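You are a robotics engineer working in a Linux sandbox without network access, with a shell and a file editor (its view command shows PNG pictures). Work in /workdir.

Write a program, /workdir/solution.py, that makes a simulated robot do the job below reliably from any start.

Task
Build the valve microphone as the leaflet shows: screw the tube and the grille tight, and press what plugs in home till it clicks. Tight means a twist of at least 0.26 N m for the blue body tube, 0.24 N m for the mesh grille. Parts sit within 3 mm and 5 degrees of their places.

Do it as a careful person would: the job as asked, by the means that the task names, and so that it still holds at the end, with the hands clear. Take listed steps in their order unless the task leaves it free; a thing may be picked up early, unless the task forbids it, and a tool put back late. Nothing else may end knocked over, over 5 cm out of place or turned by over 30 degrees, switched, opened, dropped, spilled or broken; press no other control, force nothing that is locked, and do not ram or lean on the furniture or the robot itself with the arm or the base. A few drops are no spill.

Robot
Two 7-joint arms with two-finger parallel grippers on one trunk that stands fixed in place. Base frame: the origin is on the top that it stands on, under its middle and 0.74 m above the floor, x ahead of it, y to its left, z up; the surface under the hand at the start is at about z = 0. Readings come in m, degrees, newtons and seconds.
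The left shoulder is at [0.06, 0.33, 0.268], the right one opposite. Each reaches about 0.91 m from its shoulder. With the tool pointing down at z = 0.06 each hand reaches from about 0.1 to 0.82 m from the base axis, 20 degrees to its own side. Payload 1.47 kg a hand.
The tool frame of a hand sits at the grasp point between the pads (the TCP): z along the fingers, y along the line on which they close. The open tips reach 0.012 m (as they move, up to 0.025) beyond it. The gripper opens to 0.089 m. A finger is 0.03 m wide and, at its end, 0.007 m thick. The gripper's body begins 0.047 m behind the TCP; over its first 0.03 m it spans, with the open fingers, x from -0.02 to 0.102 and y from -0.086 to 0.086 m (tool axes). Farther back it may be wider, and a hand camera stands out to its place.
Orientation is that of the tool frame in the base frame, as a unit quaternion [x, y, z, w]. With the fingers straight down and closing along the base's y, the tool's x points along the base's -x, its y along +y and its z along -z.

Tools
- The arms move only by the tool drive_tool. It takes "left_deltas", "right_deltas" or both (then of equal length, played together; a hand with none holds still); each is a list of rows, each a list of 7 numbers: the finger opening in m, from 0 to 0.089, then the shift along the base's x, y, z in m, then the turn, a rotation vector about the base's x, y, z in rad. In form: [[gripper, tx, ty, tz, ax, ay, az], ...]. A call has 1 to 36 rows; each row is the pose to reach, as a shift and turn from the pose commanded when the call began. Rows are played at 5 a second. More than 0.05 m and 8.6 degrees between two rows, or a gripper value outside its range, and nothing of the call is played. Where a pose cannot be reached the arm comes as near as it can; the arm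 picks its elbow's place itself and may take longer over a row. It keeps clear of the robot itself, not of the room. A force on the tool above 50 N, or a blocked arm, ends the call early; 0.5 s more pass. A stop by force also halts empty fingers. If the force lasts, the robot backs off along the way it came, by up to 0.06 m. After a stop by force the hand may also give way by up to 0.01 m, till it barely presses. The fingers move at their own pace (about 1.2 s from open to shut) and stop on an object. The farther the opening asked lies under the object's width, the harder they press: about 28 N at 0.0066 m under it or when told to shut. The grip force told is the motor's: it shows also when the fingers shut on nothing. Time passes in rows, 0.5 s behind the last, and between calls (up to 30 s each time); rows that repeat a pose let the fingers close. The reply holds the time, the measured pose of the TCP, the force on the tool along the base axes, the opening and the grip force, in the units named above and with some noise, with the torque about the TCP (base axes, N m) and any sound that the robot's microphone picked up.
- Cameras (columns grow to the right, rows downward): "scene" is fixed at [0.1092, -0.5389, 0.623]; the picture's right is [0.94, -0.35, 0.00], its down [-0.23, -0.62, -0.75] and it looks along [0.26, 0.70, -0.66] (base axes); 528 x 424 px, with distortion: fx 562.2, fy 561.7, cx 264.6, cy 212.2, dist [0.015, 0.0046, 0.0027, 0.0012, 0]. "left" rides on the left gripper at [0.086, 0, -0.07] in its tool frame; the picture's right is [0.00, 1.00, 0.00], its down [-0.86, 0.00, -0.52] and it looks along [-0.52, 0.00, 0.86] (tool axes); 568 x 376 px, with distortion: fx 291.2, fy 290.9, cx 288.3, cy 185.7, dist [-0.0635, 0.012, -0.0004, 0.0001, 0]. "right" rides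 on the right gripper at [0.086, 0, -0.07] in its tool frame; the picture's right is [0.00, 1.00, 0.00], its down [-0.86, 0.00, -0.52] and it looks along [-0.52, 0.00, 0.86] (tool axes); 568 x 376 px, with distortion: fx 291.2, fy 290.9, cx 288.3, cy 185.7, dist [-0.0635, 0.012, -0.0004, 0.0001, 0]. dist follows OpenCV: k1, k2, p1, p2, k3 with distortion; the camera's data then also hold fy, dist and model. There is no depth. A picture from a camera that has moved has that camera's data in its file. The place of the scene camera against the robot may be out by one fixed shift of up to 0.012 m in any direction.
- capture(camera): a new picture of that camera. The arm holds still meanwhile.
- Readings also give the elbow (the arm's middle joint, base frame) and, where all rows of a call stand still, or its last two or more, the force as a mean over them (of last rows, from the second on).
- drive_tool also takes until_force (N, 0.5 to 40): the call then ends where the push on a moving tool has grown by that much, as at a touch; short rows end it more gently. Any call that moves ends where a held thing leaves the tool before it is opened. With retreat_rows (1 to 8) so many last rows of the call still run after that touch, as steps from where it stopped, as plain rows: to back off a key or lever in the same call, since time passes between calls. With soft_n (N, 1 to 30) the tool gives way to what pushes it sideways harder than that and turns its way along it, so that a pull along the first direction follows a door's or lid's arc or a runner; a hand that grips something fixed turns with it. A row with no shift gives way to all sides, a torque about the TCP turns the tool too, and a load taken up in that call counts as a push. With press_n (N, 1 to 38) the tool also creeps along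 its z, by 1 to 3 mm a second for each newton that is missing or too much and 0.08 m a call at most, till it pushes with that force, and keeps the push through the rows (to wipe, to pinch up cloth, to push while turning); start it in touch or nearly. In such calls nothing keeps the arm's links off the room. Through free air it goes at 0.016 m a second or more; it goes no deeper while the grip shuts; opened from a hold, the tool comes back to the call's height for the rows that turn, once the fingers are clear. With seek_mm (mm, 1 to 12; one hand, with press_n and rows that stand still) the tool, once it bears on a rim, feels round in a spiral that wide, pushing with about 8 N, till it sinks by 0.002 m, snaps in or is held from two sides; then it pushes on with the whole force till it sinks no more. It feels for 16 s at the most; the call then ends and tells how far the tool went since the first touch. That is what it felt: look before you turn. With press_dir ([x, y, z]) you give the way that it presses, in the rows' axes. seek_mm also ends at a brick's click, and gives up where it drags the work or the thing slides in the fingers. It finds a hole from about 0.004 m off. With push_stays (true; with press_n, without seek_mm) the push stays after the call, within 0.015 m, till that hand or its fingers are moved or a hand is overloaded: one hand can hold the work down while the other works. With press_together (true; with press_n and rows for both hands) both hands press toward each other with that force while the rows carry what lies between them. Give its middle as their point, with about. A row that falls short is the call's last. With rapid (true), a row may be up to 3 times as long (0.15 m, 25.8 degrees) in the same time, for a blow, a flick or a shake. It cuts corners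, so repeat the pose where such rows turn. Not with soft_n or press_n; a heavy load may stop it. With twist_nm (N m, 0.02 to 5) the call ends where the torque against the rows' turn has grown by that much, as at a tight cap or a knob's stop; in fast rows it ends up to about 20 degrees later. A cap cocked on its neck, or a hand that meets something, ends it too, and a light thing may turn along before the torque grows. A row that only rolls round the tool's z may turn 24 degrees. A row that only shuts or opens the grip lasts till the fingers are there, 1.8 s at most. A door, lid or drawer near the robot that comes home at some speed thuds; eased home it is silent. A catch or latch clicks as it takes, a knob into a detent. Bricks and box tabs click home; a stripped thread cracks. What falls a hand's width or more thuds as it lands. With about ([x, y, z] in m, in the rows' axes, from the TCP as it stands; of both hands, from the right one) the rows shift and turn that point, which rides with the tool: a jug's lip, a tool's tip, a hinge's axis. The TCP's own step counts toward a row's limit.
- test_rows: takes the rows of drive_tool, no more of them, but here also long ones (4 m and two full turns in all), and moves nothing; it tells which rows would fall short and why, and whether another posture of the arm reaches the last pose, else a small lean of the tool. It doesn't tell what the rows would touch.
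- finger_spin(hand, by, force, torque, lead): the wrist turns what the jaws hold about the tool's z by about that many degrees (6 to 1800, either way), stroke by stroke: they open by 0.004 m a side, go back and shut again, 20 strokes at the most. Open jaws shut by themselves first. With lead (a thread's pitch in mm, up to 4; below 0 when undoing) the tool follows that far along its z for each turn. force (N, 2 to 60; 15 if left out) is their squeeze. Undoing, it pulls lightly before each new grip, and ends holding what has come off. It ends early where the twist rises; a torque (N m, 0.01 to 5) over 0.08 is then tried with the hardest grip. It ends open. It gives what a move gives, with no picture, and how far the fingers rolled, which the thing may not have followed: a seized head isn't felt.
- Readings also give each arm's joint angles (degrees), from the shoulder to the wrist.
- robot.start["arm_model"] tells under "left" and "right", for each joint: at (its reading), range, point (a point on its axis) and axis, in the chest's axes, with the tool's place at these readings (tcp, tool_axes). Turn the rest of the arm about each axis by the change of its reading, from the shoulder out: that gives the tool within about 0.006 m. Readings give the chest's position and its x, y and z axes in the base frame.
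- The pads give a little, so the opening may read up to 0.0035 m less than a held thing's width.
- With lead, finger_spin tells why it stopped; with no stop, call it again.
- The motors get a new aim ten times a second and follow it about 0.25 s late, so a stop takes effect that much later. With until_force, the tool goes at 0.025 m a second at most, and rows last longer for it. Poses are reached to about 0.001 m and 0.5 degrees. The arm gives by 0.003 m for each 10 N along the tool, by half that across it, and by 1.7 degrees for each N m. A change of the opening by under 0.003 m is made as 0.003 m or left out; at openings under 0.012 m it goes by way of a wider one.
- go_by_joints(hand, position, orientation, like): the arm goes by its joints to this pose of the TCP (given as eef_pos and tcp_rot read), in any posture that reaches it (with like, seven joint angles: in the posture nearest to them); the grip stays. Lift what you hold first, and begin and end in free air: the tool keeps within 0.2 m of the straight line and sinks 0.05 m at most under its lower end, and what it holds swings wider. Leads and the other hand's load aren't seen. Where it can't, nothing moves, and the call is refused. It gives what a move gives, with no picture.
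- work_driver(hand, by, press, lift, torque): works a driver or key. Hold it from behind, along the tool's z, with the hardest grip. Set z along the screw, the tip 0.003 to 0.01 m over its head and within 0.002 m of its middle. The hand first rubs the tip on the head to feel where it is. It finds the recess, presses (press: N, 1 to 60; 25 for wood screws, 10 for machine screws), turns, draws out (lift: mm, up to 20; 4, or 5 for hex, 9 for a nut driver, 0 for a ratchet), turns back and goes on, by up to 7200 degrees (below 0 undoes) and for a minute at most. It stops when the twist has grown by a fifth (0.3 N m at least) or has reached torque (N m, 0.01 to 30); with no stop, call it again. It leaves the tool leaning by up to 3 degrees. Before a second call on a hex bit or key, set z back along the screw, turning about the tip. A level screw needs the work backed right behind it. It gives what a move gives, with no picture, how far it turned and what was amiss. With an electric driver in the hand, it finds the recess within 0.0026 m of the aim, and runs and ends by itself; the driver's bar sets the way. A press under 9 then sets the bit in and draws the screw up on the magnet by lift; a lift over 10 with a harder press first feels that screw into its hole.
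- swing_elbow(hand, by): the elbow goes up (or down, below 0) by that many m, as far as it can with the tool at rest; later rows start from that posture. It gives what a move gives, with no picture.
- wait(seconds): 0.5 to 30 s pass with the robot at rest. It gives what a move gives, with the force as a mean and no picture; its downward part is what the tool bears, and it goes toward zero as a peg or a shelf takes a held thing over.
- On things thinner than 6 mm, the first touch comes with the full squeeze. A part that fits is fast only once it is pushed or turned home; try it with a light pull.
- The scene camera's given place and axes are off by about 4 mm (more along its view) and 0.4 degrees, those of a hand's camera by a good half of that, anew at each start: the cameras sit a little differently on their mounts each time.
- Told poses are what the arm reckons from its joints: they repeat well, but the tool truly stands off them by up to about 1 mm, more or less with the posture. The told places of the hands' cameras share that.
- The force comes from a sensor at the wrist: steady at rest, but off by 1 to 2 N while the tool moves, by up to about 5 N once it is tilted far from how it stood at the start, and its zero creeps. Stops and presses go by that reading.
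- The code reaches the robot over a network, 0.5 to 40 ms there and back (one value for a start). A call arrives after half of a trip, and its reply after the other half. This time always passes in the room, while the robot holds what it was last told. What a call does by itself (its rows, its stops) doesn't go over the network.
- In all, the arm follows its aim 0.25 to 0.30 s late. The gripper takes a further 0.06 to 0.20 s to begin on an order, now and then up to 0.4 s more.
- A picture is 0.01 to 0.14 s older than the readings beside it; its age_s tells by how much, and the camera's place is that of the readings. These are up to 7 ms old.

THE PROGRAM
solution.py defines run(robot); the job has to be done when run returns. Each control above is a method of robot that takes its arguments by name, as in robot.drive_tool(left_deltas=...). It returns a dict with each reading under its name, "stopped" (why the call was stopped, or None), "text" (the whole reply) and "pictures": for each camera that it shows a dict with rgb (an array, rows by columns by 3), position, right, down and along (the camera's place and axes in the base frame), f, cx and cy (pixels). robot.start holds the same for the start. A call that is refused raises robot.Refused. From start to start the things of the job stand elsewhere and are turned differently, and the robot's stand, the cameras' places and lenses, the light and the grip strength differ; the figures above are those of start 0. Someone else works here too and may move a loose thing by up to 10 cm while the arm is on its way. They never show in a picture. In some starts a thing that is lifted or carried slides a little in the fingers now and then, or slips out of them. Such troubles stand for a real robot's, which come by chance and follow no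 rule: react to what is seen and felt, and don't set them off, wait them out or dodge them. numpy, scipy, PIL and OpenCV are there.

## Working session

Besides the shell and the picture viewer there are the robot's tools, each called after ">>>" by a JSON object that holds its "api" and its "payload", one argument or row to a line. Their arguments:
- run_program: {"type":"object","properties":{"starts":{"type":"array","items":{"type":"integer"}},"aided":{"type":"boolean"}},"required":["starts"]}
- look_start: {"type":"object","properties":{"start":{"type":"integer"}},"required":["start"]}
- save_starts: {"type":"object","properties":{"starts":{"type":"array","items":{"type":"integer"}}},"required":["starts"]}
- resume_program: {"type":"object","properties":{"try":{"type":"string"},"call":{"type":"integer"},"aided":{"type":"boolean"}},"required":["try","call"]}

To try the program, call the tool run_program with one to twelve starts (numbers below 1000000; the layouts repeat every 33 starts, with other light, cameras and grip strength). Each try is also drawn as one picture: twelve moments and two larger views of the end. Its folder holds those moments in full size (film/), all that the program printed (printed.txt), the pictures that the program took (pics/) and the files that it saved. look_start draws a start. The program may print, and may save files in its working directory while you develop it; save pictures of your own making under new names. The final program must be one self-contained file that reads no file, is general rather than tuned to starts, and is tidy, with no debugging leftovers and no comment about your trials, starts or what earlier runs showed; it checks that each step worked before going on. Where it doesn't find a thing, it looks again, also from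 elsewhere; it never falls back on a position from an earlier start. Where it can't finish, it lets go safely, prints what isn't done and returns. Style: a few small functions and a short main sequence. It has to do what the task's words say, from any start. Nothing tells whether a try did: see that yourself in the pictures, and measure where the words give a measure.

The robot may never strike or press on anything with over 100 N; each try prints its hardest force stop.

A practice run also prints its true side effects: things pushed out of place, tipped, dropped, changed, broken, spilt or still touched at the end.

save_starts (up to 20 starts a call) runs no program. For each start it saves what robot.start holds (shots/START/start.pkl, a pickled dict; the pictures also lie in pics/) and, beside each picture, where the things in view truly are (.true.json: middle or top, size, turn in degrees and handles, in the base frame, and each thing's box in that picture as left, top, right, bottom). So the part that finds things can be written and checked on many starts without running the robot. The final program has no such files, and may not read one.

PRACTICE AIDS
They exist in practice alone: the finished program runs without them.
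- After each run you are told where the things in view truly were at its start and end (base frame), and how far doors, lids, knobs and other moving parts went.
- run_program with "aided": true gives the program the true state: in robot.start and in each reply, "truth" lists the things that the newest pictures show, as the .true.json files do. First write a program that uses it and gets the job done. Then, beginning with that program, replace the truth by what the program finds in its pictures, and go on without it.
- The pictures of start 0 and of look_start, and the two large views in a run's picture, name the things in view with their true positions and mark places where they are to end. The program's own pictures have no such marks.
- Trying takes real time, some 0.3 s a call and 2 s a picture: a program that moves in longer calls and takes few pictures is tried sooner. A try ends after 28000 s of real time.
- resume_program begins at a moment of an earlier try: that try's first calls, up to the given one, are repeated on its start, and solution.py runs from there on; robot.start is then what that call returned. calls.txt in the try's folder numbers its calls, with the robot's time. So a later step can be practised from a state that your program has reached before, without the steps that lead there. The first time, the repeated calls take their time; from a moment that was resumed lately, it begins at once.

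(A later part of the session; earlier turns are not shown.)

```bash
cd /workdir; ls src; grep -n "^def \|^class \|^    def " solution.py | sed -n 1,260p
```

```text
00_head.py
10_geometry.py
15_paints.py
20_parts.py
30_vision.py
40_finding.py
50_robot.py
55_grips.py
60_bench.py
70_taking.py
80_fitting.py
90_main.py
26:def shift(x=0.0, y=0.0, z=0.0):
32:def turn(axis, degrees):
38:def frame(position, z, x):
47:def nudge(T, step):
54:def about(pivot, step):
59:def step_between(A, B):
64:def apply(T, points):
68:def unit(v):
75:def rod(paint, diameter, z0, z1, bore=0, top=None, at=(0, 0), axes=EYE, rims=(-1, 1)):
83:def bar(paint, wx, wy, z0, z1, bore=(0, 0), at=(0, 0), axes=EYE, rims=(-1, 1)):
89:def placed(shapes, T):
93:class Solid:
96:    def __init__(self, shapes):
105:    def distance(self, points):
111:    def _distance(self, points):
121:    def hides(self, points, eye):
134:def loop(half, is_round, spacing):
148:def spread(half, spacing):
153:def outline(shape, eye, spacing):
178:def sparse(points, radius):
187:def skin(shape, spacing):
268:def finger_tip(opening):
273:def fingers(opening, rounding=1.7):
281:def gripper(opening):
296:def colours(rgb):
301:def colour_cast(picture):
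309:class View:
312:    def __init__(self, picture, pose, fingers, cast):
325:    def pixels(self, points):
335:    def project(self, points):
338:    def indices(self, points):
342:    def shows(self, pixels, margin=2):
345:    def covered(self, shapes):
356:    def without(self, shapes):
362:    def beside(self, shapes, T, screen):
370:    def _density(self, paint):
377:    def _table_density(self):
386:    def _weave(self):
391:    def likeness(self, paint):
402:def sample(image, pixels):
408:class Sight:
411:    def __init__(self, view, shapes, to_camera, screen, reach):
430:    def _contrast(self, paints, along):
444:    def slide(self, to_camera):
449:def align(targets, doubt, reaches=(8, 3, 2), ties=None):
479:def best_overlap(J, contrast, x, reach):
498:def nearest_edges(contrast, offsets, expected, blur):
508:def fit(shapes, T, views, doubt, others=(), reaches=(8, 3, 2), ties=None, pivot=None):
518:def refit(shapes, T, views, doubt, others=(), pivot=None):
525:def spans(*doubts):
529:def middle_of(shapes):
543:def surface(name, glass=True):
553:def resting(name, way):
561:def probes(name, way):
578:def colour_match(name, way, poses, views, count=None):
592:def guesses(name, way, views, area):
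598:    def poses(x):
603:    def best(x, keep, count=None):
607:    def thinned(x, apart, keep):
623:def board_guess(name, views):
639:def ways(name):
643:def way_of(T):
647:def has_moved(name, old, new):
653:def shapes_of(poses, but=()):
657:def holder(name, known):
663:def settle(name, T, views, known):
680:def board_of(name, known):
684:def merit_of(name, T, views, found):
689:def support(name, T, others):
698:    def gaps(pose):
704:def top_of(shape):
708:def tall(shapes):
712:def either_way(name, T, views, known):
722:def search(name, views, known, area=TABLE, hints=(), suspicion=lambda T: 0):
739:def turn_base(T, views, built):
748:    def merit(pose):
764:class Trouble(Exception):
768:class Arm:
771:    def __init__(self, model, chest):
780:    def chain(self, joints):
791:    def balls(self, joints):
799:    def give(self, joints, force):
805:    def limbs(self, joints):
810:    def solve(self, targets, like=None):
824:    def shunned(self, joints):
828:    def _descend(self, targets, joints, afresh):
849:def steps_to(poses, targets):
854:class Hand:
857:    def __init__(self, robot, side):
866:    def read(self, reply):
873:    def is_at(self, pose, within):
876:    def call(self, control, **arguments):
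887:    def play(self, steps, **options):
891:    def move(self, target, pace=0.025, rest=1, **options):
901:    def glide(self, target, force=8):
906:    def move_exactly(self, target, pace=0.025):
913:    def tare(self):
917:    def push(self):
921:    def bear(self, push):
926:    def slide(self, push, x, y):
931:    def ease(self, push=0.0):
936:    def set_grip(self, opening):
941:    def take(self, name, T, grasp):
954:    def loosened(self, gap):
958:    def release(self, gap):
962:    def swing(self, joints):
975:    def look(self):
980:    def calibrate(self, views):
989:    def slack(self):
999:    def outside(self):
1004:    def carried(self):
1007:    def shapes(self):
1010:    def body(self):
1067:def grasp(width, gap, cost, roll, pitch, height, across=0.0, depth=0.0):
1075:def top_grasps(name):
1088:def slanted_grasps(width, rolls, middle, lowest, aside):
1102:def side_grasps(name):
1115:def loose_grasps(name):
1130:def foot_grasps(name):
1137:def cloud(opening):
1146:def studs(name):
1150:def crowding(room, margin):
1155:def cheapest(cost, further):
1168:def choose(options, cost, further, trouble):
1185:class Clutter:
1190:    def __init__(self):
1195:    def update(self, views, shapes):
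1208:    def distance(self, points):
1212:class Bench:
1215:    def __init__(self, robot):
1222:    def poses(self):
1225:    def next_part(self):
1228:    def built(self):
1232:    def shapes(self, but=()):
1235:    def misses(self, name, T):
1239:    def suspicion(self, name, T):
1246:    def room(self, hand, points, but=(), more=()):
1262:    def effort(self, hand, poses, opening, backs=(0,), but=(), more=(), way=None, spare=0.0):
1283:    def travel(self, hand, target, back=0.0, way=None):
1295:    def _in_line(self, hand, goal, within):
1303:    def _tool_room(self, hand, poses):
1307:    def _outside(self, hand, pose, joints):
1317:    def swing(self, hand, joints):
1328:    def _route(self, hand, joints):
1351:    def _weigh(self, hand, routes):
1368:    def park(self, hand):
1376:    def survey(self, hand):
1388:    def rise(self, hand):
1396:    def vantage(self, hand, sights, wish, distances, slopes, screen, more=()):
1414:def backed(poses, back, way=None):
1424:def take_stock(bench):
1446:def is_round(name):
1450:def fitting_costs(bench, hand, name):
1459:def as_grasped(name, T):
1466:def choose_grasp(bench, name, hands, fitting):
1489:def fetch(bench, name):
1505:def put_down(bench, hand, fitting=None):
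1518:    def efforts(k):
1535:def retaking(name, T):
1544:def search_near(bench, name, views, reach):
1549:def look_for(bench, hand, name, approach):
1563:def approach(bench, hand, name, grasp, back):
1572:def close_in(bench, name, fitting):
1594:def way_out(bench, name):
1605:def drag_out(bench, name):
1632:def pick(bench, name, fitting):
1653:def feel_load(hand, views, others=()):
1664:def receiving_grasp(giver, fitting):
1669:    def closeness(grasp):
1678:def meeting_place(bench, giver, grasp):
1686:    def efforts(k):
1694:def hand_over(bench, giver, fitting):
1719:def sight_load(holder, own, views):
1724:    def part(x):
1727:    def tool(x):
1752:def seat_of(name):
1756:def choose_seat(bench, hand):
1766:def tool_at(bench, hand, seat, height):
1771:def height_over(bench, hand, seat):
1775:def depth_of(name):
1780:def relate(bench, hand, own):
1790:    def part(x):
1793:    def stand(x):
1809:def present(bench, hand, seat):
1830:def enter(bench, hand, seat):
1848:def press_home(bench, hand, seat):
1859:def lay_down(bench, hand, seat):
1870:def let_fall(bench, hand, seat):
1876:    def shows(view):
1891:def straddle(bench, hand, grip, opening):
1901:def find_base(bench, hand):
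1908:def tighten(bench, name):
1913:    def cost(hand):
1931:def follow_base(bench, hand):
1939:def hardship(bench, T):
1949:def best_slide(bench):
1959:def slide_base(bench, slide):
1978:def make_room(bench):
1991:def draw_back(bench, keep):
2005:def fit_part(bench, name):
2021:def stand_clear(bench, _):
2028:def persist(bench, step, name):
2048:def run(robot):
```

```bash
cd /workdir; cat off.py; echo ------; cat t98.py; echo ------; cat t99.py; echo -----; cat t100.py; echo ----; cat edit.py; nproc
```

```text
import glob, re, json, cv2, numpy as np, pickle
import mic
from mic import *
def pics(d):
    return [f for n, f in sorted((int(re.findall(r'(\d+)_', f.split('/')[-1])[0]), f) for f in glob.glob(d + '/pics/*.png')) if n > 0]
def picture(f):
    c = json.load(open(f.replace('.png', '.json')))
    c['rgb'] = cv2.imread(f)[..., ::-1].copy()
    return c
def cam(c):
    return frame(c['position'], c['along'], np.array(c['right']))
TOLD = frame([0.086, 0, -0.07], [-0.517, 0, 0.856], [0, 1, 0])
class H:
    calibrate = Hand.calibrate
    def __init__(self, d, side):
        self.cast, self.mount = colour_cast(picture(f'{d}/pics/000_{side}.png')), EYE
        c = picture(f'{d}/pics/000_{side}.png')
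        tool = DOWN.copy()
        rel = inv(tool) @ cam(c); rel[:3, 3] = [0.086, 0, -0.07]
        self.rel = rel
    def view(self, f, opening=OPEN):
        c = picture(f)
        pose = cam(c) @ inv(self.rel)
        v = View(c, pose @ CAMERA @ self.mount, placed(fingers(opening), pose), self.cast)
        v.tool = pose
        return v
def stock(d):
    hands = {s: H(d, s) for s in ('left', 'right')}
    fs = pics(d)[:6]
    views = []
    for side, part in (('right', fs[:3]), ('left', fs[3:])):
        seen = [hands[side].view(f, 0.0887) for f in part]
        hands[side].calibrate(seen)
        views += seen
    b = Bench.__new__(Bench)
    b.places, b.fitted, b.clutter, b.missed, b.taken, b.hands = {}, {}, Clutter(), [], set(), []
    for name in FLAT:
        b.places[name], merit = search(name, views, b.places)
    b.clutter.update(views, b.shapes())
    return hands, views, b
def mid(name, T): return np.round(apply(T, middle_of(SHAPES[name])[None])[0], 3)
------
import sys; from off import *
d = sys.argv[1]
hands, views, b = stock(d)
for name in SHAPES:
    if name in SEATS:
        if name in ('tube', 'grille'):
            vs = [v.without(tall(shapes_of(b.poses(), [name]))) for v in views]
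            opts = [(colour_match(name, way, T[None], vs)[0], b.suspicion(name, T), T) for way in ways(name) for T in guesses(name, way, vs, TABLE)]
            for m, s, T in sorted(opts, key=lambda o: -o[0])[:6]:
                T2, me = either_way(name, T, vs, b.poses())
                print('   ', name, mid(name, T), way_of(T), 'colour %.2f susp %.2f' % (m, s), '-> merit %.2f susp %.2f' % (me, b.suspicion(name, T2)), np.round(T2[:3, 2], 2))
        b.places[name], merit = search(name, views, b.poses(), TABLE, [], partial(b.suspicion, name))
        print(name, mid(name, b.places[name]), np.round(b.places[name][:3, 2], 2), round(merit, 2))
------
import sys; from off import *
d = 'runs/045_start225'
hands, views, b0 = stock(d)
vs = [hands['left'].view(f'{d}/pics/{n}_left.png', o) for n, o in ((607, 0.03), (612, 0.064), (615, 0.064))]
def show(tag, T, m): return '%s %s %s %.2f |' % (tag, mid('tube', T), np.round(T[:3, 2], 1), m)
import copy as cp
for seed in range(int(sys.argv[1]), int(sys.argv[1]) + 5):
    mic.RANDOM = np.random.default_rng(seed)
    b = cp.deepcopy(b0); out = []
    b.places['tube'], m = search('tube', views, b.poses(), TABLE, [], partial(b.suspicion, 'tube')); out.append(show('stock', b.places['tube'], m))
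    b.clutter.update([], b.shapes())
    b.places['tube'], m = search_near(b, 'tube', vs[:1], 0.12); out.append(show('look', b.places['tube'], m))
    b.places['tube'], m = search_near(b, 'tube', vs[:2], 0.05); out.append(show('near', b.places['tube'], m))
    print(*out, flush=True)
-----
import sys; from off import *
d = 'runs/045_start231'
hands, views, b = stock(d)
def show(tag, T, m): return '%s %s %s %.2f clutter %.3f|' % (tag, mid('tube', T), np.round(T[:3, 2], 1), m, b.clutter.distance(np.array([[*T[:2, 3], 0.12]]))[0])
for seed in range(int(sys.argv[1]), int(sys.argv[1]) + 25):
    mic.RANDOM = np.random.default_rng(seed); probes.cache_clear()
    print(show('stock', *search('tube', views, b.poses(), TABLE, [], partial(b.suspicion, 'tube'))), flush=True)
----
import glob
def sub(file, old, new, count=1):
    p=glob.glob(f'/workdir/src/{file}*.py')[0] if file[0].isdigit() else f'/workdir/{file}'
    s=open(p).read()
    assert s.count(old)>=1, f'not found in {p}: {old[:60]}'
    assert count!=1 or s.count(old)==1, f'ambiguous in {p}: {old[:60]}'
    open(p,'w').write(s.replace(old,new))
def between(file, start, end, new):
    p=glob.glob(f'/workdir/src/{file}*.py')[0] if file[0].isdigit() else f'/workdir/{file}'
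    s=open(p).read(); assert s.count(start)==1, f'{start} x{s.count(start)}'; i=s.index(start); j=s.index(end,i+1) if end else len(s)
    open(p,'w').write(s[:i]+new+s[j:])
2
```

```bash
cd /workdir; sed -n 525,762p solution.py
```

```text
def spans(*doubts):
    return np.concatenate([np.r_[np.array(d[:3]) * MM, np.radians(d[3:])] for d in doubts]) + 1e-7


def middle_of(shapes):
    return np.average([s.pose[:3, 3] for s in shapes], axis=0, weights=[s.half.prod() for s in shapes])


# ---------------------------------------------------------------- finding things

RANDOM = np.random.default_rng(0)
SURE, STILL = 0.33, 0.2  # the least merit of a thing that counts as found, and as still being where it was
TABLE = np.array([[0.10, -0.66], [0.56, 0.72]])
BOARDS = ("beige board", "purple board")
FLAT = BOARDS + ("base",)


@cache
def surface(name, glass=True):
    """Points on a thing's outside, and for each the number of the shape that it lies on."""
    shapes = [s for s in SHAPES[name] if glass or s.paint != "glass"]
    patches = [skin(s, max(0.0015, s.half.max() / 12)) for s in shapes]
    points, owner = np.concatenate(patches), np.repeat(np.arange(len(shapes)), [len(p) for p in patches])
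    outside = Solid(shapes).distance(points) > -0.00005
    return points[outside], owner[outside]


@cache
def resting(name, way):
    """The pose of a thing that stands (way 0), lies (1) or stands on its head (2) with its middle over the origin."""
    T = turn("y", 90 * way)
    points = apply(T, surface(name)[0])
    return shift(*-(points.min(0) + points.max(0))[:2] / 2, -points[:, 2].min()) @ T


@cache
def probes(name, way):
    """Pairs of a point that shows on a resting thing and a point in the air beside it, and the shapes that they belong to."""
    T, (points, owner) = resting(name, way), surface(name, glass=False)
    points, shapes = apply(T, points), placed(SHAPES[name][:owner.max() + 1], T)
    seen = ~Solid(shapes).hides(points, RANDOM.normal([0, 0, 0.4], 0.12, points.shape))
    area = np.array([max(0.0015, s.half.max() / 12) ** 2 for s in shapes]) * np.bincount(owner, seen)
    weight = seen * np.sqrt(area)[owner] / np.bincount(owner, seen).clip(1)[owner]
    on = RANDOM.choice(len(points), 90, p=weight / weight.sum())
    on[:8] = RANDOM.choice(np.flatnonzero(seen & (owner == area.argmax())), 8)
    painted = np.flatnonzero(np.array([s.paint != "wood" for s in shapes])[owner])
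    around = RANDOM.uniform(points.min(0) - 0.01, points.max(0) + 0.01, (20000, 3))
    gap, nearest = KDTree(points[painted, :2]).query(around[:, :2])
    around[:, 2] = np.minimum(points[painted[nearest], 2], points[seen, 2].mean())
    beside = np.flatnonzero((np.abs(gap - 0.0065) < 0.003) & (Solid(shapes).distance(around) > 0.001))[:90]
    return apply(inv(T), np.stack([points[on], around[beside]], axis=1)), np.c_[owner[on], owner[painted[nearest[beside]]]]


def colour_match(name, way, poses, views, count=None):
    """For each pose, from -1 to 1: how much more the thing's paints show on it than beside it."""
    points, owner = (x[:count] for x in probes(name, way))
    points = apply(poses.astype(np.float32), np.float32(points).reshape(-1, 3))
    total, seen, least = np.zeros((3,) + points.shape[:2], np.float32)
    for view in views:
        row, column = view.indices(points)
        like = np.array([view.likeness(s.paint) for s in SHAPES[name]])[owner.ravel(), row, column]
        shown = ~view.blind[row, column]
        total, seen, least = total + like * shown, seen + shown, np.maximum(least, (1 - like) * shown)
    on, beside = (total - 0.5 * seen) / np.maximum(seen, 1), least - 0.5 * (seen > 0)
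    return on[:, ::2].mean(1) + beside[:, 1::2].mean(1) * (count is None or count > 2)


def guesses(name, way, views, area):
    """The few poses in this area at which a resting thing best suits the colours, found by a narrowing random search."""
    loose = name not in FLAT
    size = np.ptp(surface(name)[0], axis=0).max()
    spread = np.array([0.002 + size / 20, 0.002 + size / 20, 0.003 * loose, 0.3, 0.12 * loose, 0.12 * loose])

    def poses(x):
        T = np.tile(EYE, (len(x), 1, 1))
        T[:, :3, :3], T[:, :3, 3] = Rotation.from_euler("ZYX", x[:, 3:]).as_matrix(), x[:, :3]
        return T @ resting(name, way)

    def best(x, keep, count=None):
        merit = colour_match(name, way, poses(x), views, count) - ((x[:, 2] - 0.005 * loose) / 0.045) ** 2 - 0.3 * (x[:, 4:] ** 2).sum(1)
        return x[np.argsort(-merit)[:keep]]

    def thinned(x, apart, keep):
        close = norm(x[:, None, :2] - x[:, :2], axis=2) < apart
        return x[np.tril(close, -1).sum(1) < keep]

    count = int(np.ptp(area, axis=0).prod() * (3e5 if loose else 3e4)) + 2000
    x = RANDOM.uniform(np.r_[area[0], 0, 0, 0, 0], np.r_[area[1], 0.009 * loose, 2 * np.pi, 0, 0], (count, 6))
    x = best(best(best(x, count // 6, 2), count // 60 + 200, 10), 300)
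    for width in (1.2, 1, 1, 0.7, 0.5, 0.4, 0.25):
        x = thinned(x, 0.03, 8)[:40]
        young = np.repeat(x, 16, axis=0)
        young += width * spread * RANDOM.normal(size=young.shape)
        young[::4, 3] += RANDOM.integers(1, 4, len(young) // 4) * np.pi / 2 * (width > 0.4)
        x = best(np.r_[x, young], 300)
    return poses(thinned(x, 0.03, 1)[:3])


def board_guess(name, views):
    """The pose, roughly square to the robot, at which a board's top has most of its colour on it and least around it."""
    top, cell = next(s for s in SHAPES[name] if s.paint != "wood"), 0.004
    cells = np.moveaxis(np.mgrid[0:0.7:cell, -0.8:0.8:cell, 0.009:1], 0, -1)[:, :, 0]
    total, seen = np.zeros((2,) + cells.shape[:2])
    for view in views:
        at = view.indices(cells)
        total, seen = total + view.likeness(top.paint)[at] * ~view.blind[at], seen + ~view.blind[at]
    window = np.moveaxis(np.mgrid[-48:49, -48:49, 0:1], 0, -1)[:, :, 0] * cell
    yaws = range(-40, 41, 2)
    beyond = np.array([(np.abs(apply(turn("z", -yaw), window)) - top.half).max(2) for yaw in yaws])
    covers = np.array([cv2.filter2D(total / seen.clip(1), -1, kernel) for kernel in 2.0 * (beyond < 0) - (beyond < 0.025)])
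    k, i, j = np.unravel_index(covers.argmax(), covers.shape)
    return shift(*cells[i, j, :2]) @ turn("z", yaws[k])


def ways(name):
    return (0,) if name in FLAT or "ring" in name else (0, 1, 2) if name in ("tube", "grille") else (0, 1)


def way_of(T):
    return int(np.round(np.arccos(np.clip(T[2, 2], -1, 1)) / (np.pi / 2)))


def has_moved(name, old, new):
    """Whether a thing's middle, or a point 3 cm along its axis, is more than a few mm from where it was."""
    ends = middle_of(SHAPES[name]) + np.c_[[0, 0.03 * ("ring" not in name)]] * UP
    return norm(apply(new, ends) - apply(old, ends), axis=1).max() > 0.007


def shapes_of(poses, but=()):
    return [s for name, T in poses.items() if name not in but for s in placed(SHAPES[name], T)]


def holder(name, known):
    """The pose of a part that stands in its holder, if it has one on a known board."""
    board, x, y = HOLDERS.get(name, (None, 0, 0))
    return known[board] @ shift(x * MM, y * MM, 0.009) if board in known else None


def settle(name, T, views, known):
    """Fits a thing that rests near T, among the known ones, to the views. Gives its pose and a merit from 0 to 1."""
    views = [v for v in views if v.shows(v.project(apply(T, middle_of(SHAPES[name])[None])), -20)[0]]
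    others, stand = shapes_of(known, [name]), holder(name, known)
    if not views:
        return T, 0.0
    if name in FLAT:
        T, found = fit(SHAPES[name], T, views, (4, 4, 0.3, 0, 0, 6), tall(others))
    elif stand is not None and way_of(T) == 0 and norm((T - stand)[:3, 3]) < 0.007:
        stand, _ = fit(SHAPES[name] + placed(board_of(name, known), inv(stand)), stand, views, (1.5, 1.5, 0.5, 0, 0, 0.5), tall(others), (5, 3))
        T, found = fit(SHAPES[name], stand, views, (0.5, 0.5, 0.3, 0.7, 0.7, 3), tall(others) + board_of(name, known), (3, 2))
        return T, 1.3 * merit_of(name, T, views, found)
    else:
        T, found = fit(SHAPES[name], T, views, (3, 3, 3, 6, 6, 6), tall(others), ties=support(name, T, others))
    return T, merit_of(name, T, views, found) * (0.8 if stand is not None and way_of(T) == 0 else 1)


def board_of(name, known):
    return placed(SHAPES[HOLDERS[name][0]], known[HOLDERS[name][0]])


def merit_of(name, T, views, found):
    """Joins the share of a thing's edges found with how well its colours match."""
    return np.sqrt(found * max(0.3 * found + 0.7 * colour_match(name, way_of(T), T[None], views)[0], 0))


def support(name, T, others):
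    """A function of a thing's pose that is zero where the thing touches something on every side of its middle."""
    points = surface(name)[0]
    offsets = (points - middle_of(SHAPES[name])) @ T[:3, :3].T
    level = frame([0, 0, 0], UP, T[:3, 2] + 0.1 * T[:3, 0])[:3, :2]
    sides = np.r_[level.T, -level.T] @ offsets.T > -0.002
    sunk = [s._replace(pose=shift(z=-0.02) @ s.pose, half=s.half + 0.02 * UP) for s in others if s.half[0] > 0.07]
    solid = Solid(list(others) + sunk + [bar("wood", 4000, 4000, -50, 0)])

    def gaps(pose):
        return np.where(sides, solid.distance(apply(pose, points)), 1).min(1) / 0.0006

    return gaps


def top_of(shape):
    return shape.pose[2, 3] + norm(shape.half * shape.pose[2, :3], 1)


def tall(shapes):
    return [s for s in shapes if s.pose[2, 3] + s.half.max() * (s.half[2] > 0.006) > 0.025]


def either_way(name, T, views, known):
    """Like settle, for a thing that may also be there end for end, the capsule with its stem any way, and the post on its edge."""
    T, merit = settle(name, T, views, known)
    middle = shift(*middle_of(SHAPES[name]))
    flips, rolls = range(0, 360, 45 if name == "capsule" else 180), (0, 90) if name == "post" else (0,)
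    turns = [turn("x", flip) @ turn("z", roll) for flip, roll in product(flips, rolls)][1:] if 2 - way_of(T) in ways(name) else ()
    others = [settle(name, T @ middle @ turned @ inv(middle), views, known) for turned in turns]
    return max([(T, merit)] + [other for other in others if other[1] > merit + 0.02], key=lambda result: result[1])


def search(name, views, known, area=TABLE, hints=(), suspicion=lambda T: 0):
    """The pose and merit of a thing that rests in its holder, in this area, where it was or at one of the hints."""
    if name in BOARDS:
        return settle(name, board_guess(name, views), views, known)
    views = [view.without(tall(shapes_of(known, [name]))) for view in views]
    results = [settle(name, T, views, known) for T in [holder(name, known)] if T is not None]
    if not results or results[0][1] - max(suspicion(results[0][0]), 0) < SURE:
        options = [(colour_match(name, way, T[None], views)[0] - suspicion(T), T) for way in ways(name) for T in guesses(name, way, views, area)]
        options.sort(key=lambda option: -option[0])
        poses = [T for match, T in options[:4] if match > options[0][0] - 0.25]
        if name in known:  # it may lie as it did, or just have been pushed along
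            push = (apply(poses[0], middle_of(SHAPES[name])[None]) - apply(known[name], middle_of(SHAPES[name])[None]))[0, :2]
            poses += [known[name]] + [shift(*push) @ known[name]] * int(norm(push) > 0.01)
        results += [either_way(name, T, views, known) for T in poses + list(hints)]
    return max(results, key=lambda result: result[1] - suspicion(result[0]))


def turn_base(T, views, built):
    """The pose of the base, which stands near T and bears these shapes, from all the ways that it may be turned."""
    views = [v for v in views if v.shows(v.project(T[None, :3, 3] + 0.05 * UP), 20)[0]]
    if not views:
        return T
    plain = [s for s in built if s.round and norm(s.pose[:2, 3]) < 0.005]
    marks = [s for s in built if not s.round or norm(s.pose[:2, 3]) >= 0.005]
    T, _ = fit(plain, T, views, (4, 4, 0.3, 0, 0, 0))

    def merit(pose):
        contrast = np.concatenate([Sight(v, marks, inv(v.pose) @ pose, v.fingers + placed(plain, T), 2).contrast.max(1) for v in views])
        return (contrast ** 2 / (contrast ** 2 + 0.04)).sum() / (len(contrast) + 5)

    return fit(built, max((T @ turn("z", yaw) for yaw in range(0, 360, 4)), key=merit), views, (2, 2, 0.3, 0, 0, 3), reaches=(4, 2))[0]


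# ---------------------------------------------------------------- the robot

OPEN, SHUT = 0.089, 0.0
NEVER, RISKY = 100, 14  # costs of a pose: out of reach, and likely to touch something
STIFFNESS = np.array([1500, 1500, 1000, 1000, 1000, 800, 800])  # of the joints, in N m for each radian
FLANKS = np.array([[0, -0.09, -0.08], [0, 0.09, -0.08], [0.1, 0, -0.08]])  # what the robot keeps away from its shoulder
PAD_GIVE = 0.00008  # m for each newton
```

```bash
cd /workdir; sed -n 1185,1246p solution.py; echo ...; sed -n 1424,1720p solution.py
```

```text
class Clutter:
    """Room kept over all that isn't bare table: as high as a basket at its edge, and as high as the leaflet toward the back."""

    CORNER, CELL, COUNTS = np.array([0.0, -0.9, 0.0]), 0.01, np.array([80, 180, 40])

    def __init__(self):
        self.cells = np.moveaxis(np.indices(self.COUNTS), 0, -1)[:, :, 0] * self.CELL + self.CORNER
        self.bare = self.cells[..., 0] < 0.17
        self.update([], MAST)

    def update(self, views, shapes):
        for view in views:
            tone = cv2.blur(view.colours, (5, 5)) - WOOD
            wood = (np.abs(tone) < [0.12, 0.15, 1.0]).all(2) & (tone[..., 1] > -0.11 - 0.15 * tone[..., 2])
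            self.bare |= (wood & ~view.blind)[view.indices(self.cells)] & (norm(self.cells - view.pose[:3, 3] * [1, 1, 0], axis=2) < 0.3)
        free = self.bare | (Solid(shapes).distance(self.cells + 0.01 * UP) < 0.02)
        free = cv2.morphologyEx(np.uint8(free), cv2.MORPH_CLOSE, np.ones((5, 5)))
        self.free = cv2.morphologyEx(free, cv2.MORPH_OPEN, np.ones((5, 5))) > 0
        depth = distance_transform_edt(~self.free, (self.CELL, 3 * self.CELL))
        height = np.minimum(0.07 + 1.5 * depth, np.interp(self.cells[..., 0], (0.4, 0.49), (0.1, 0.28))) * ~self.free
        taken = np.arange(self.COUNTS[2]) * self.CELL < height[..., None]
        self.room = (distance_transform_edt(~taken) - distance_transform_edt(taken) + taken - 1) * self.CELL

    def distance(self, points):
        return self.room[tuple(np.clip((points - self.CORNER) / self.CELL + 0.5, 0, self.COUNTS - 1).astype(int).T)]


class Bench:
    """The two hands and all that is known of the table."""

    def __init__(self, robot):
        self.robot = robot
        self.hands = left, right = Hand(robot, "left"), Hand(robot, "right")
        left.other, right.other = right, left
        self.places, self.fitted, self.clutter = {}, {}, Clutter()
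        self.surveys, self.missed, self.taken, self.tried, self.judged = 0, [], set(), [], EYE

    def poses(self):
        return self.places | {name: self.places["base"] @ T for name, T in self.fitted.items()}

    def next_part(self):
        return next((name for name in SEATS if name not in self.fitted), None)

    def built(self):
        """The shapes of the base and of all that is fitted to it, in the base's own frame."""
        return SHAPES["base"] + shapes_of(self.fitted)

    def shapes(self, but=()):
        return shapes_of(self.poses(), but)

    def misses(self, name, T):
        """How often this part was gone for in vain near this pose."""
        return sum(part == name and norm((T - place)[:3, 3]) < 0.03 for part, place in self.missed)

    def suspicion(self, name, T):
        """How much less to trust a part that seems to be deep in the clutter, back in its holder, where it was missed, or moved."""
        cluttered = self.clutter.distance(np.array([[*T[:2, 3], 0.12]]))[0] < 0
        returned = name in self.taken and name in HOLDERS and not has_moved(name, holder(name, self.places), T)
        stayed = name in self.places and not has_moved(name, self.places[name], T)
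        return 0.3 * cluttered + 0.25 * returned + 0.15 * self.misses(name, T) - 0.1 * stayed

    def room(self, hand, points, but=(), more=()):
...
def take_stock(bench):
    """Surveys the table and finds everything that rests on it."""
    views = []
    for hand in bench.hands[::-1]:
        seen = bench.survey(hand)
        if hand.mount is EYE:
            hand.calibrate(seen)
        views += seen
    bench.surveys += 1
    for name in FLAT:
        bench.places[name], merit = search(name, views, bench.places)
    if merit < STILL:
        raise Trouble("the base doesn't show")
    bench.places["base"] = turn_base(bench.places["base"], views, bench.built())
    bench.clutter.update(views, bench.shapes())
    for name in SHAPES:
        if name in SEATS and name not in bench.fitted and name not in [hand.load for hand in bench.hands]:
            hints = [bench.places["base"] @ seat_of(name) @ shift(z=0.002)] if name == bench.next_part() else []
            bench.places[name], merit = search(name, views, bench.poses(), TABLE, hints, partial(bench.suspicion, name))
    bench.clutter.update([], bench.shapes())


def is_round(name):
    return name not in FLAT_GRIPS


def fitting_costs(bench, hand, name):
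    """For each kind of grasp, how hard it would be for this hand to bring the part to its place, at worst by a new hold."""
    grasps = list({(g.kind, *np.round(g.pose[:2, 1], 3)): g for g in top_grasps(name)[::-1]}.values())
    poses = shift(z=FALLS.get(name, PRESSED)) @ bench.places["base"] @ seat_of(name) @ np.array([g.pose for g in grasps])
    openings = np.array([np.clip(g.opening, g.width - 0.004, g.width + 0.007) for g in grasps])
    cost = bench.effort(hand, poses, openings, (0, 0.02, 0.06), [name], way=UP)
    return {g.kind: min(RISKY, *(c for c, h in zip(cost, grasps) if h.kind == g.kind)) for g in grasps}


def as_grasped(name, T):
    """A resting part's pose, turned within its symmetry to how its grasps count it."""
    if "ring" in name and way_of(T) == 2:
        return T @ shift(z=0.0065) @ turn("x", 180)
    return frame(T[:3, 3], T[:3, 2], UP) if name in SIDE_GRIPS and way_of(T) == 1 else T


def choose_grasp(bench, name, hands, fitting):
    """The cheapest way to take a resting part: the hand and the grasp."""
    T = as_grasped(name, bench.places[name])
    way = way_of(T) * (name in SIDE_GRIPS)
    grasps = (top_grasps, side_grasps, foot_grasps)[way](name) + loose_grasps(name)
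    poses, openings = T @ np.array([g.pose for g in grasps]), np.array([g.opening for g in grasps])
    cost = np.array([g.cost for g in grasps]) + 2 * (1 + poses[:, 2, 2]) + NEVER * (poses[:, 2, 2] > 0.05 - 0.4 * (way_of(T) > 0))
    easiest = {hand: min(g.cost + fitting[hand][g.kind] for g in top_grasps(name)) for hand in bench.hands}
    choices = []
    for hand in hands:
        turning = 0.3 * norm(steps_to(hand.pose[None], poses)[:, 3:], axis=1) * (len(hands) == 1)
        onward = [min(easiest.values()) + sum(2 + 2 * (width == g.width) for part, width in bench.tried if part == name) if g.kind == "loose"
                  else easiest[hand.other] if way else min(fitting[hand][g.kind], easiest[hand.other] + (5 if name == "post" else NEVER))
                  for g in grasps]
        best, least = cheapest(cost + turning + onward, lambda k: bench.effort(hand, poses[k], openings[k], (0, 0.015, 0.04, 0.08), [name]))
        if best is not None:
            choices.append((least + norm(T[:3, 3] - hand.arm.points[0]), hand, grasps[best]))
    if not choices:
        bench.missed.append((name, T))
        raise Trouble(f"no hand reaches the {name}")
    return min(choices, key=lambda choice: choice[0])[1:]


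def fetch(bench, name):
    """Gives the hand that holds the part as it is needed for fitting, and the part's seat."""
    for _ in range(3):
        fitting = {hand: fitting_costs(bench, hand, name) for hand in bench.hands}
        hand = next((hand for hand in bench.hands if hand.load), None) or pick(bench, name, fitting)
        if not hand.loose:
            awkward = hand.held[2, 2] > -0.6 if name in SIDE_GRIPS else name == "post" and choose_seat(bench, hand) is None
            if awkward and min(fitting[hand.other].values()) < RISKY:
                hand = hand_over(bench, hand, fitting[hand.other])
            seat = choose_seat(bench, hand)
            if seat is not None:
                return hand, seat
        put_down(bench, hand, fitting)
    raise Trouble(f"no hand can bring the {name} to its place")


def put_down(bench, hand, fitting=None):
    """Sets what the hand holds down in the open, where it is easy to take again for fitting, and lets go of it."""
    name = hand.load
    low = min([hand.pose[2, 3] - 0.03] + [skin(s, 0.005)[:, 2].min() for s in hand.carried()])
    middle = middle_of(hand.carried() or hand.shapes()[:2])
    spots = np.array([shift(x, y, 0.01 - low) @ turn("z", yaw) @ shift(*-middle[:2]) @ hand.pose
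                      for x, y, yaw in product(np.arange(0.2, 0.46, 0.02), np.arange(-0.46, 0.5, 0.02), range(0, 360, 45))])
    ground = apply(spots @ inv(hand.pose), middle[None])[:, 0] * [1, 1, 0] + 0.005 * UP
    things = [s for s in bench.shapes() if s.half[:2].min() < 0.09]
    rims = Solid([bar("wood", 210, width, 0, 9, (209, width - 1), axes=bench.places[n]) for n, width in zip(BOARDS, (210, 250))])
    room = np.minimum(np.minimum(Solid(things).distance(ground), bench.clutter.distance(ground)), rims.distance(ground) + 0.02)
    retakes = retaking(name, hand.pose @ hand.held) if fitting else []

    def efforts(k):
        again = [bench.effort(h, spots[k] @ inv(hand.pose) @ pose, g.opening, (0, 0.04)) + (fitting[h][g.kind] if g.kind in fitting[h]
                 else min(fitting[h.other].values())) for h in bench.hands for g, pose in retakes]
        return bench.effort(hand, spots[k], hand.opening, (0.01, 0.05), way=UP) + np.min(again or [0], axis=0).clip(max=2 * RISKY)

    bench.park(hand.other)
    best, _ = cheapest(3 * crowding(room[:, None], 0.08) + 3 * np.abs(ground[:, 1]), efforts)
    if best is not None:
        bench.travel(hand, spots[best], 0.05, UP)
    hand.move(shift(z=-hand.pose[2, 3]) @ hand.pose, 0.003, until_force=3)
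    place = hand.pose @ hand.held
    hand.release(0.005)
    if name:
        bench.places[name] = place
    bench.rise(hand)


def retaking(name, T):
    """A few of the best grasps for a part that comes to rest at this pose, each with its pose of the tool."""
    T = as_grasped(name, T)
    grasps = (top_grasps, side_grasps, foot_grasps)[way_of(T) * (name in SIDE_GRIPS)](name)
    sound = sorted((g for g in grasps if abs((T @ g.pose)[2, 1]) < 0.2 and (T @ g.pose)[2, 2] < -0.6), key=lambda g: -g.cost)
    distinct = {tuple(np.round((T @ g.pose)[:2, 0] * 0.8)): g for g in sound}
    return [(g, T @ g.pose) for g in sorted(distinct.values(), key=lambda g: g.cost)[:4]]


def search_near(bench, name, views, reach):
    middle = apply(bench.places[name], middle_of(SHAPES[name])[None])[:, :2]
    return search(name, views, bench.poses(), middle + [[-reach], [reach]], (), partial(bench.suspicion, name))


def look_for(bench, hand, name, approach):
    """Finds a part near where it was, from above and aside of the way that the hand will come. Gives the view."""
    sights = apply(bench.places[name], RANDOM.choice(surface(name)[0], 24)) + 0.003 * UP
    bench.park(hand.other)
    bench.vantage(hand, sights, lambda ways: 4 * np.abs(ways @ approach - 0.8), (0.21, 0.25), (50, 65, 80), bench.shapes([name]))
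    view = hand.look()
    T, merit = search_near(bench, name, [view], 0.12)
    if merit < (SURE if has_moved(name, bench.places[name], T) else STILL):
        bench.missed.append((name, bench.places[name]))
        raise Trouble(f"the {name} is not where it was")
    bench.places[name] = T
    return view


def approach(bench, hand, name, grasp, back):
    """Brings the hand to so far behind a grasp, with the fingers set for it. Gives the part's pose as the grasp counts it."""
    T = as_grasped(name, bench.places[name])
    hand.set_grip(min(hand.grip, grasp.opening))
    bench.travel(hand, T @ grasp.pose, back)
    hand.set_grip(grasp.opening)
    return T


def close_in(bench, name, fitting):
    """Brings a hand close over a part, looking at it on the way. Gives the hand and the grasp, or None if the part was moved."""
    hand, grasp = choose_grasp(bench, name, bench.hands, fitting)
    views = [look_for(bench, hand, name, (as_grasped(name, bench.places[name]) @ grasp.pose @ CAMERA)[:3, 2])]
    for hands, back in ((bench.hands, 0.08), (None, 0.03)):
        hand, grasp = choose_grasp(bench, name, hands or [hand], fitting)
        bench.park(hand.other)
        approach(bench, hand, name, grasp, back)
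        if Solid(bench.shapes([name])).hides(apply(bench.places[name], studs(name)), (hand.pose @ CAMERA)[:3, 3]).mean() > 0.7:
            continue
        views.append(hand.look())
        T, merit = settle(name, bench.places[name], views[-1:], bench.poses())
        moved = has_moved(name, bench.places[name], T)
        if merit < (SURE if moved else STILL) or moved and not hands:
            hand.glide(hand.pose @ shift(z=back - 0.09))
            return None
        if moved:
            views, bench.places[name] = views[-1:], T
        bench.places[name], _ = search_near(bench, name, views, 0.05) if hands else settle(name, bench.places[name], views, bench.poses())
    return hand, grasp


def way_out(bench, name):
    """The shift by which a resting part gets farthest from the things beside it without running into one."""
    points = apply(bench.places[name], studs(name))
    beside = Solid([s for s in bench.shapes([name]) if top_of(s) > points[:, 2].min() + 0.004])
    ways = np.array([(turn("z", bearing) @ [0.045, 0, 0, 0])[:3] for bearing in range(0, 360, 20)])
    path = points + np.linspace(0, 1, 6)[:, None, None] * ways[:, None, None]
    room = np.minimum(beside.distance(path), bench.clutter.distance(path.reshape(-1, 3)).reshape(path.shape[:3])).clip(max=0.07)
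    least = room.min(2)
    return ways[np.argmax(room[:, -1].mean(1) + least[:, -1] + 10 * (least - least[:, :1].clip(max=0.005)).min(1).clip(max=0))]


def drag_out(bench, name):
    """Draws a part that the fingers don't get round over the table into the open, with their shut tips on its top."""
    look_for(bench, min(bench.hands, key=lambda hand: norm(bench.places[name][:3, 3] - hand.arm.points[0])), name, -UP)
    points, way = apply(bench.places[name], studs(name)), way_out(bench, name)
    crests = points[[(p[2] > points[norm((points - p)[:, :2], axis=1) < 0.008, 2] - 0.001).all() for p in points]]
    off = norm((crests - points.mean(0))[:, :2], axis=1)
    tips = [grasp(0, 0, lean / 30, roll, side * lean, 0, -15 * np.sign(side * lean)) for roll, side, lean in
            product(range(0, 360, 30), (-1, 1), (0, 15, 30, 45))]
    near = np.argsort(off)[:24]
    poses = np.array([shift(*crests[k]) @ tip.pose for k in near for tip in tips])
    cost = np.array([60 * off[k] + tip.cost for k in near for tip in tips])
    choices = [(*cheapest(cost, lambda k: sum(bench.effort(hand, shift(*moved) @ poses[k], SHUT, (0.002, 0.02, 0.05), [name], way=UP)
                                              for moved in (0 * way, way))), hand) for hand in bench.hands]
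    best, _, hand = min(choices, key=lambda choice: choice[1])
    if best is not None:
        bench.park(hand.other)
        hand.set_grip(SHUT)
        bench.travel(hand, poses[best], 0.03, UP)
        hand.tare()
        hand.move(shift(z=-0.004) @ poses[best], 0.002, until_force=3)
        start = hand.pose
        for _ in range(15):
            hand.slide(4, *way[:2] / 15 * (norm((hand.force - hand.rest)[:2]) < 9))
        bench.places[name] = shift(*(hand.pose - start)[:2, 3]) @ bench.places[name]
        bench.rise(hand)


def pick(bench, name, fitting):
    """Takes a part from where it rests, and gives the hand that holds it."""
    heights = apply(bench.places[name], studs(name))[:, 2]
    if bench.misses(name, bench.places[name]) >= 2 and heights.min() < 0.005 and heights.max() < 0.03 + 0.03 * (name in THREADED):
        drag_out(bench, name)
    choice = close_in(bench, name, fitting) or close_in(bench, name, fitting)
    if not choice:
        raise Trouble(f"the {name} is not where it was")
    hand, grasp = choice
    T = approach(bench, hand, name, grasp, 0.02)
    bench.missed.append((name, T))
    bench.tried += [(name, grasp.width)] * (grasp.kind == "loose")
    hand.take(name, T, grasp)
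    bench.taken.add(name)
    del bench.places[name], bench.missed[-1]
    hand.move(shift(z=0.03) @ hand.pose if way_of(T) == 0 else hand.pose @ shift(z=-0.03), 0.005, until_force=15)
    bench.rise(hand)
    feel_load(hand, [hand.look()])
    return hand


def feel_load(hand, views, others=()):
    """Finds how the part sits between the fingers."""
    pivot, doubt = hand.slack()
    T, found = refit(placed(SHAPES[hand.load], hand.held), hand.pose, views, doubt, hand.shapes()[:8] + list(others), pivot)
    if found > 0.25:
        hand.held = inv(hand.pose) @ T @ hand.held
    if hand.load == "rubber ring" and colour_match(hand.load, 0, (hand.pose @ hand.held)[None], views)[0] < 0.15:
        hand.load = None
        raise Trouble("the rubber ring is not on the fingers")


def receiving_grasp(giver, fitting):
    """The grasp with which the other hand best gets at the held part, past the fingers that hold it."""
    grasps = top_grasps(giver.load)
    solid = Solid(gripper(giver.opening) + gripper(giver.loosened(0.01)))

    def closeness(grasp):
        points, margin = cloud(round(grasp.opening / MM))
        room = solid.distance(apply(giver.held @ grasp.pose, points))
        return crowding(room[None] + 0.001, margin)[0] + 1 - (giver.held @ grasp.pose)[2, 0]

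    return choose(grasps, np.array([g.cost + fitting[g.kind] - 1 for g in grasps]), lambda k: [closeness(grasps[i]) for i in k],
                  f"the other hand doesn't get at the {giver.load}")


def meeting_place(bench, giver, grasp):
    """The pose in which to hold a part out, low over the table, so that the other hand can make this grasp."""
    between = giver.held @ grasp.pose
    pair = frame(between[:3, 3], UP - between[:3, 2], UP + between[:3, 2] + 0.01 * between[:3, 0])
    spots = np.array([shift(x, y, z) @ turn("z", bearing) @ frame([0, 0, 0], [0, -giver.sign, 0], -UP) @ turn("z", lean) @ inv(pair)
                      for x, y, z, bearing, lean in product((0.26, 0.32, 0.38), np.arange(-0.16, 0.25, 0.08), (0.09, 0.13, 0.17, 0.22),
                                                            (-30, 0, 30), (0, -30, 30))])

    def efforts(k):
        return (bench.effort(giver, spots[k], giver.opening, (0, 0.03, 0.06), spare=0.025)
                + bench.effort(giver.other, spots[k] @ between, grasp.opening, (0, 0.03, 0.06, 0.1), spare=0.025)
                + crowding(bench.room(giver, apply(spots[k] @ giver.held, surface(giver.load)[0][::20])), 0.04))

    return choose(spots, 12 * spots[:, 2, 3] + 3 * np.abs(spots[:, 1, 3]), efforts, "the hands find no place to meet")


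def hand_over(bench, giver, fitting):
    """Passes a part to the other hand, which takes it by its top end, and gives that hand."""
    taker, name = giver.other, giver.load
    if is_round(name):
        giver.held = frame(giver.held[:3, 3], giver.held[:3, 2], UP if abs(giver.held[2, 2]) < 0.8 else EYE[0, :3])
    elif inv(giver.held)[2, 3] > 0.06:  # the post is alike at both ends, so the free one serves as its top
        giver.held = giver.held @ shift(z=0.125) @ turn("x", 180)
    grasp = receiving_grasp(giver, fitting)
    bench.travel(giver, meeting_place(bench, giver, grasp))
    taker.set_grip(grasp.opening)
    own, views = giver.look(), []
    feel_load(giver, [own])
    for back in (0.08, 0.025):
        bench.travel(taker, giver.pose @ giver.held @ grasp.pose, back)
        views.append(taker.look())
    T = sight_load(giver, own, views)
    bench.travel(taker, T @ grasp.pose, 0.015)
    taker.take(name, T, grasp)
    giver.release(0.01)
    giver.glide(giver.pose @ shift(z=-0.06))
    feel_load(taker, [taker.look()])
    bench.park(giver)
    return taker


def sight_load(holder, own, views):
    """Where the other arm has to expect the held part, from the holder's view and from the other arm's."""
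```

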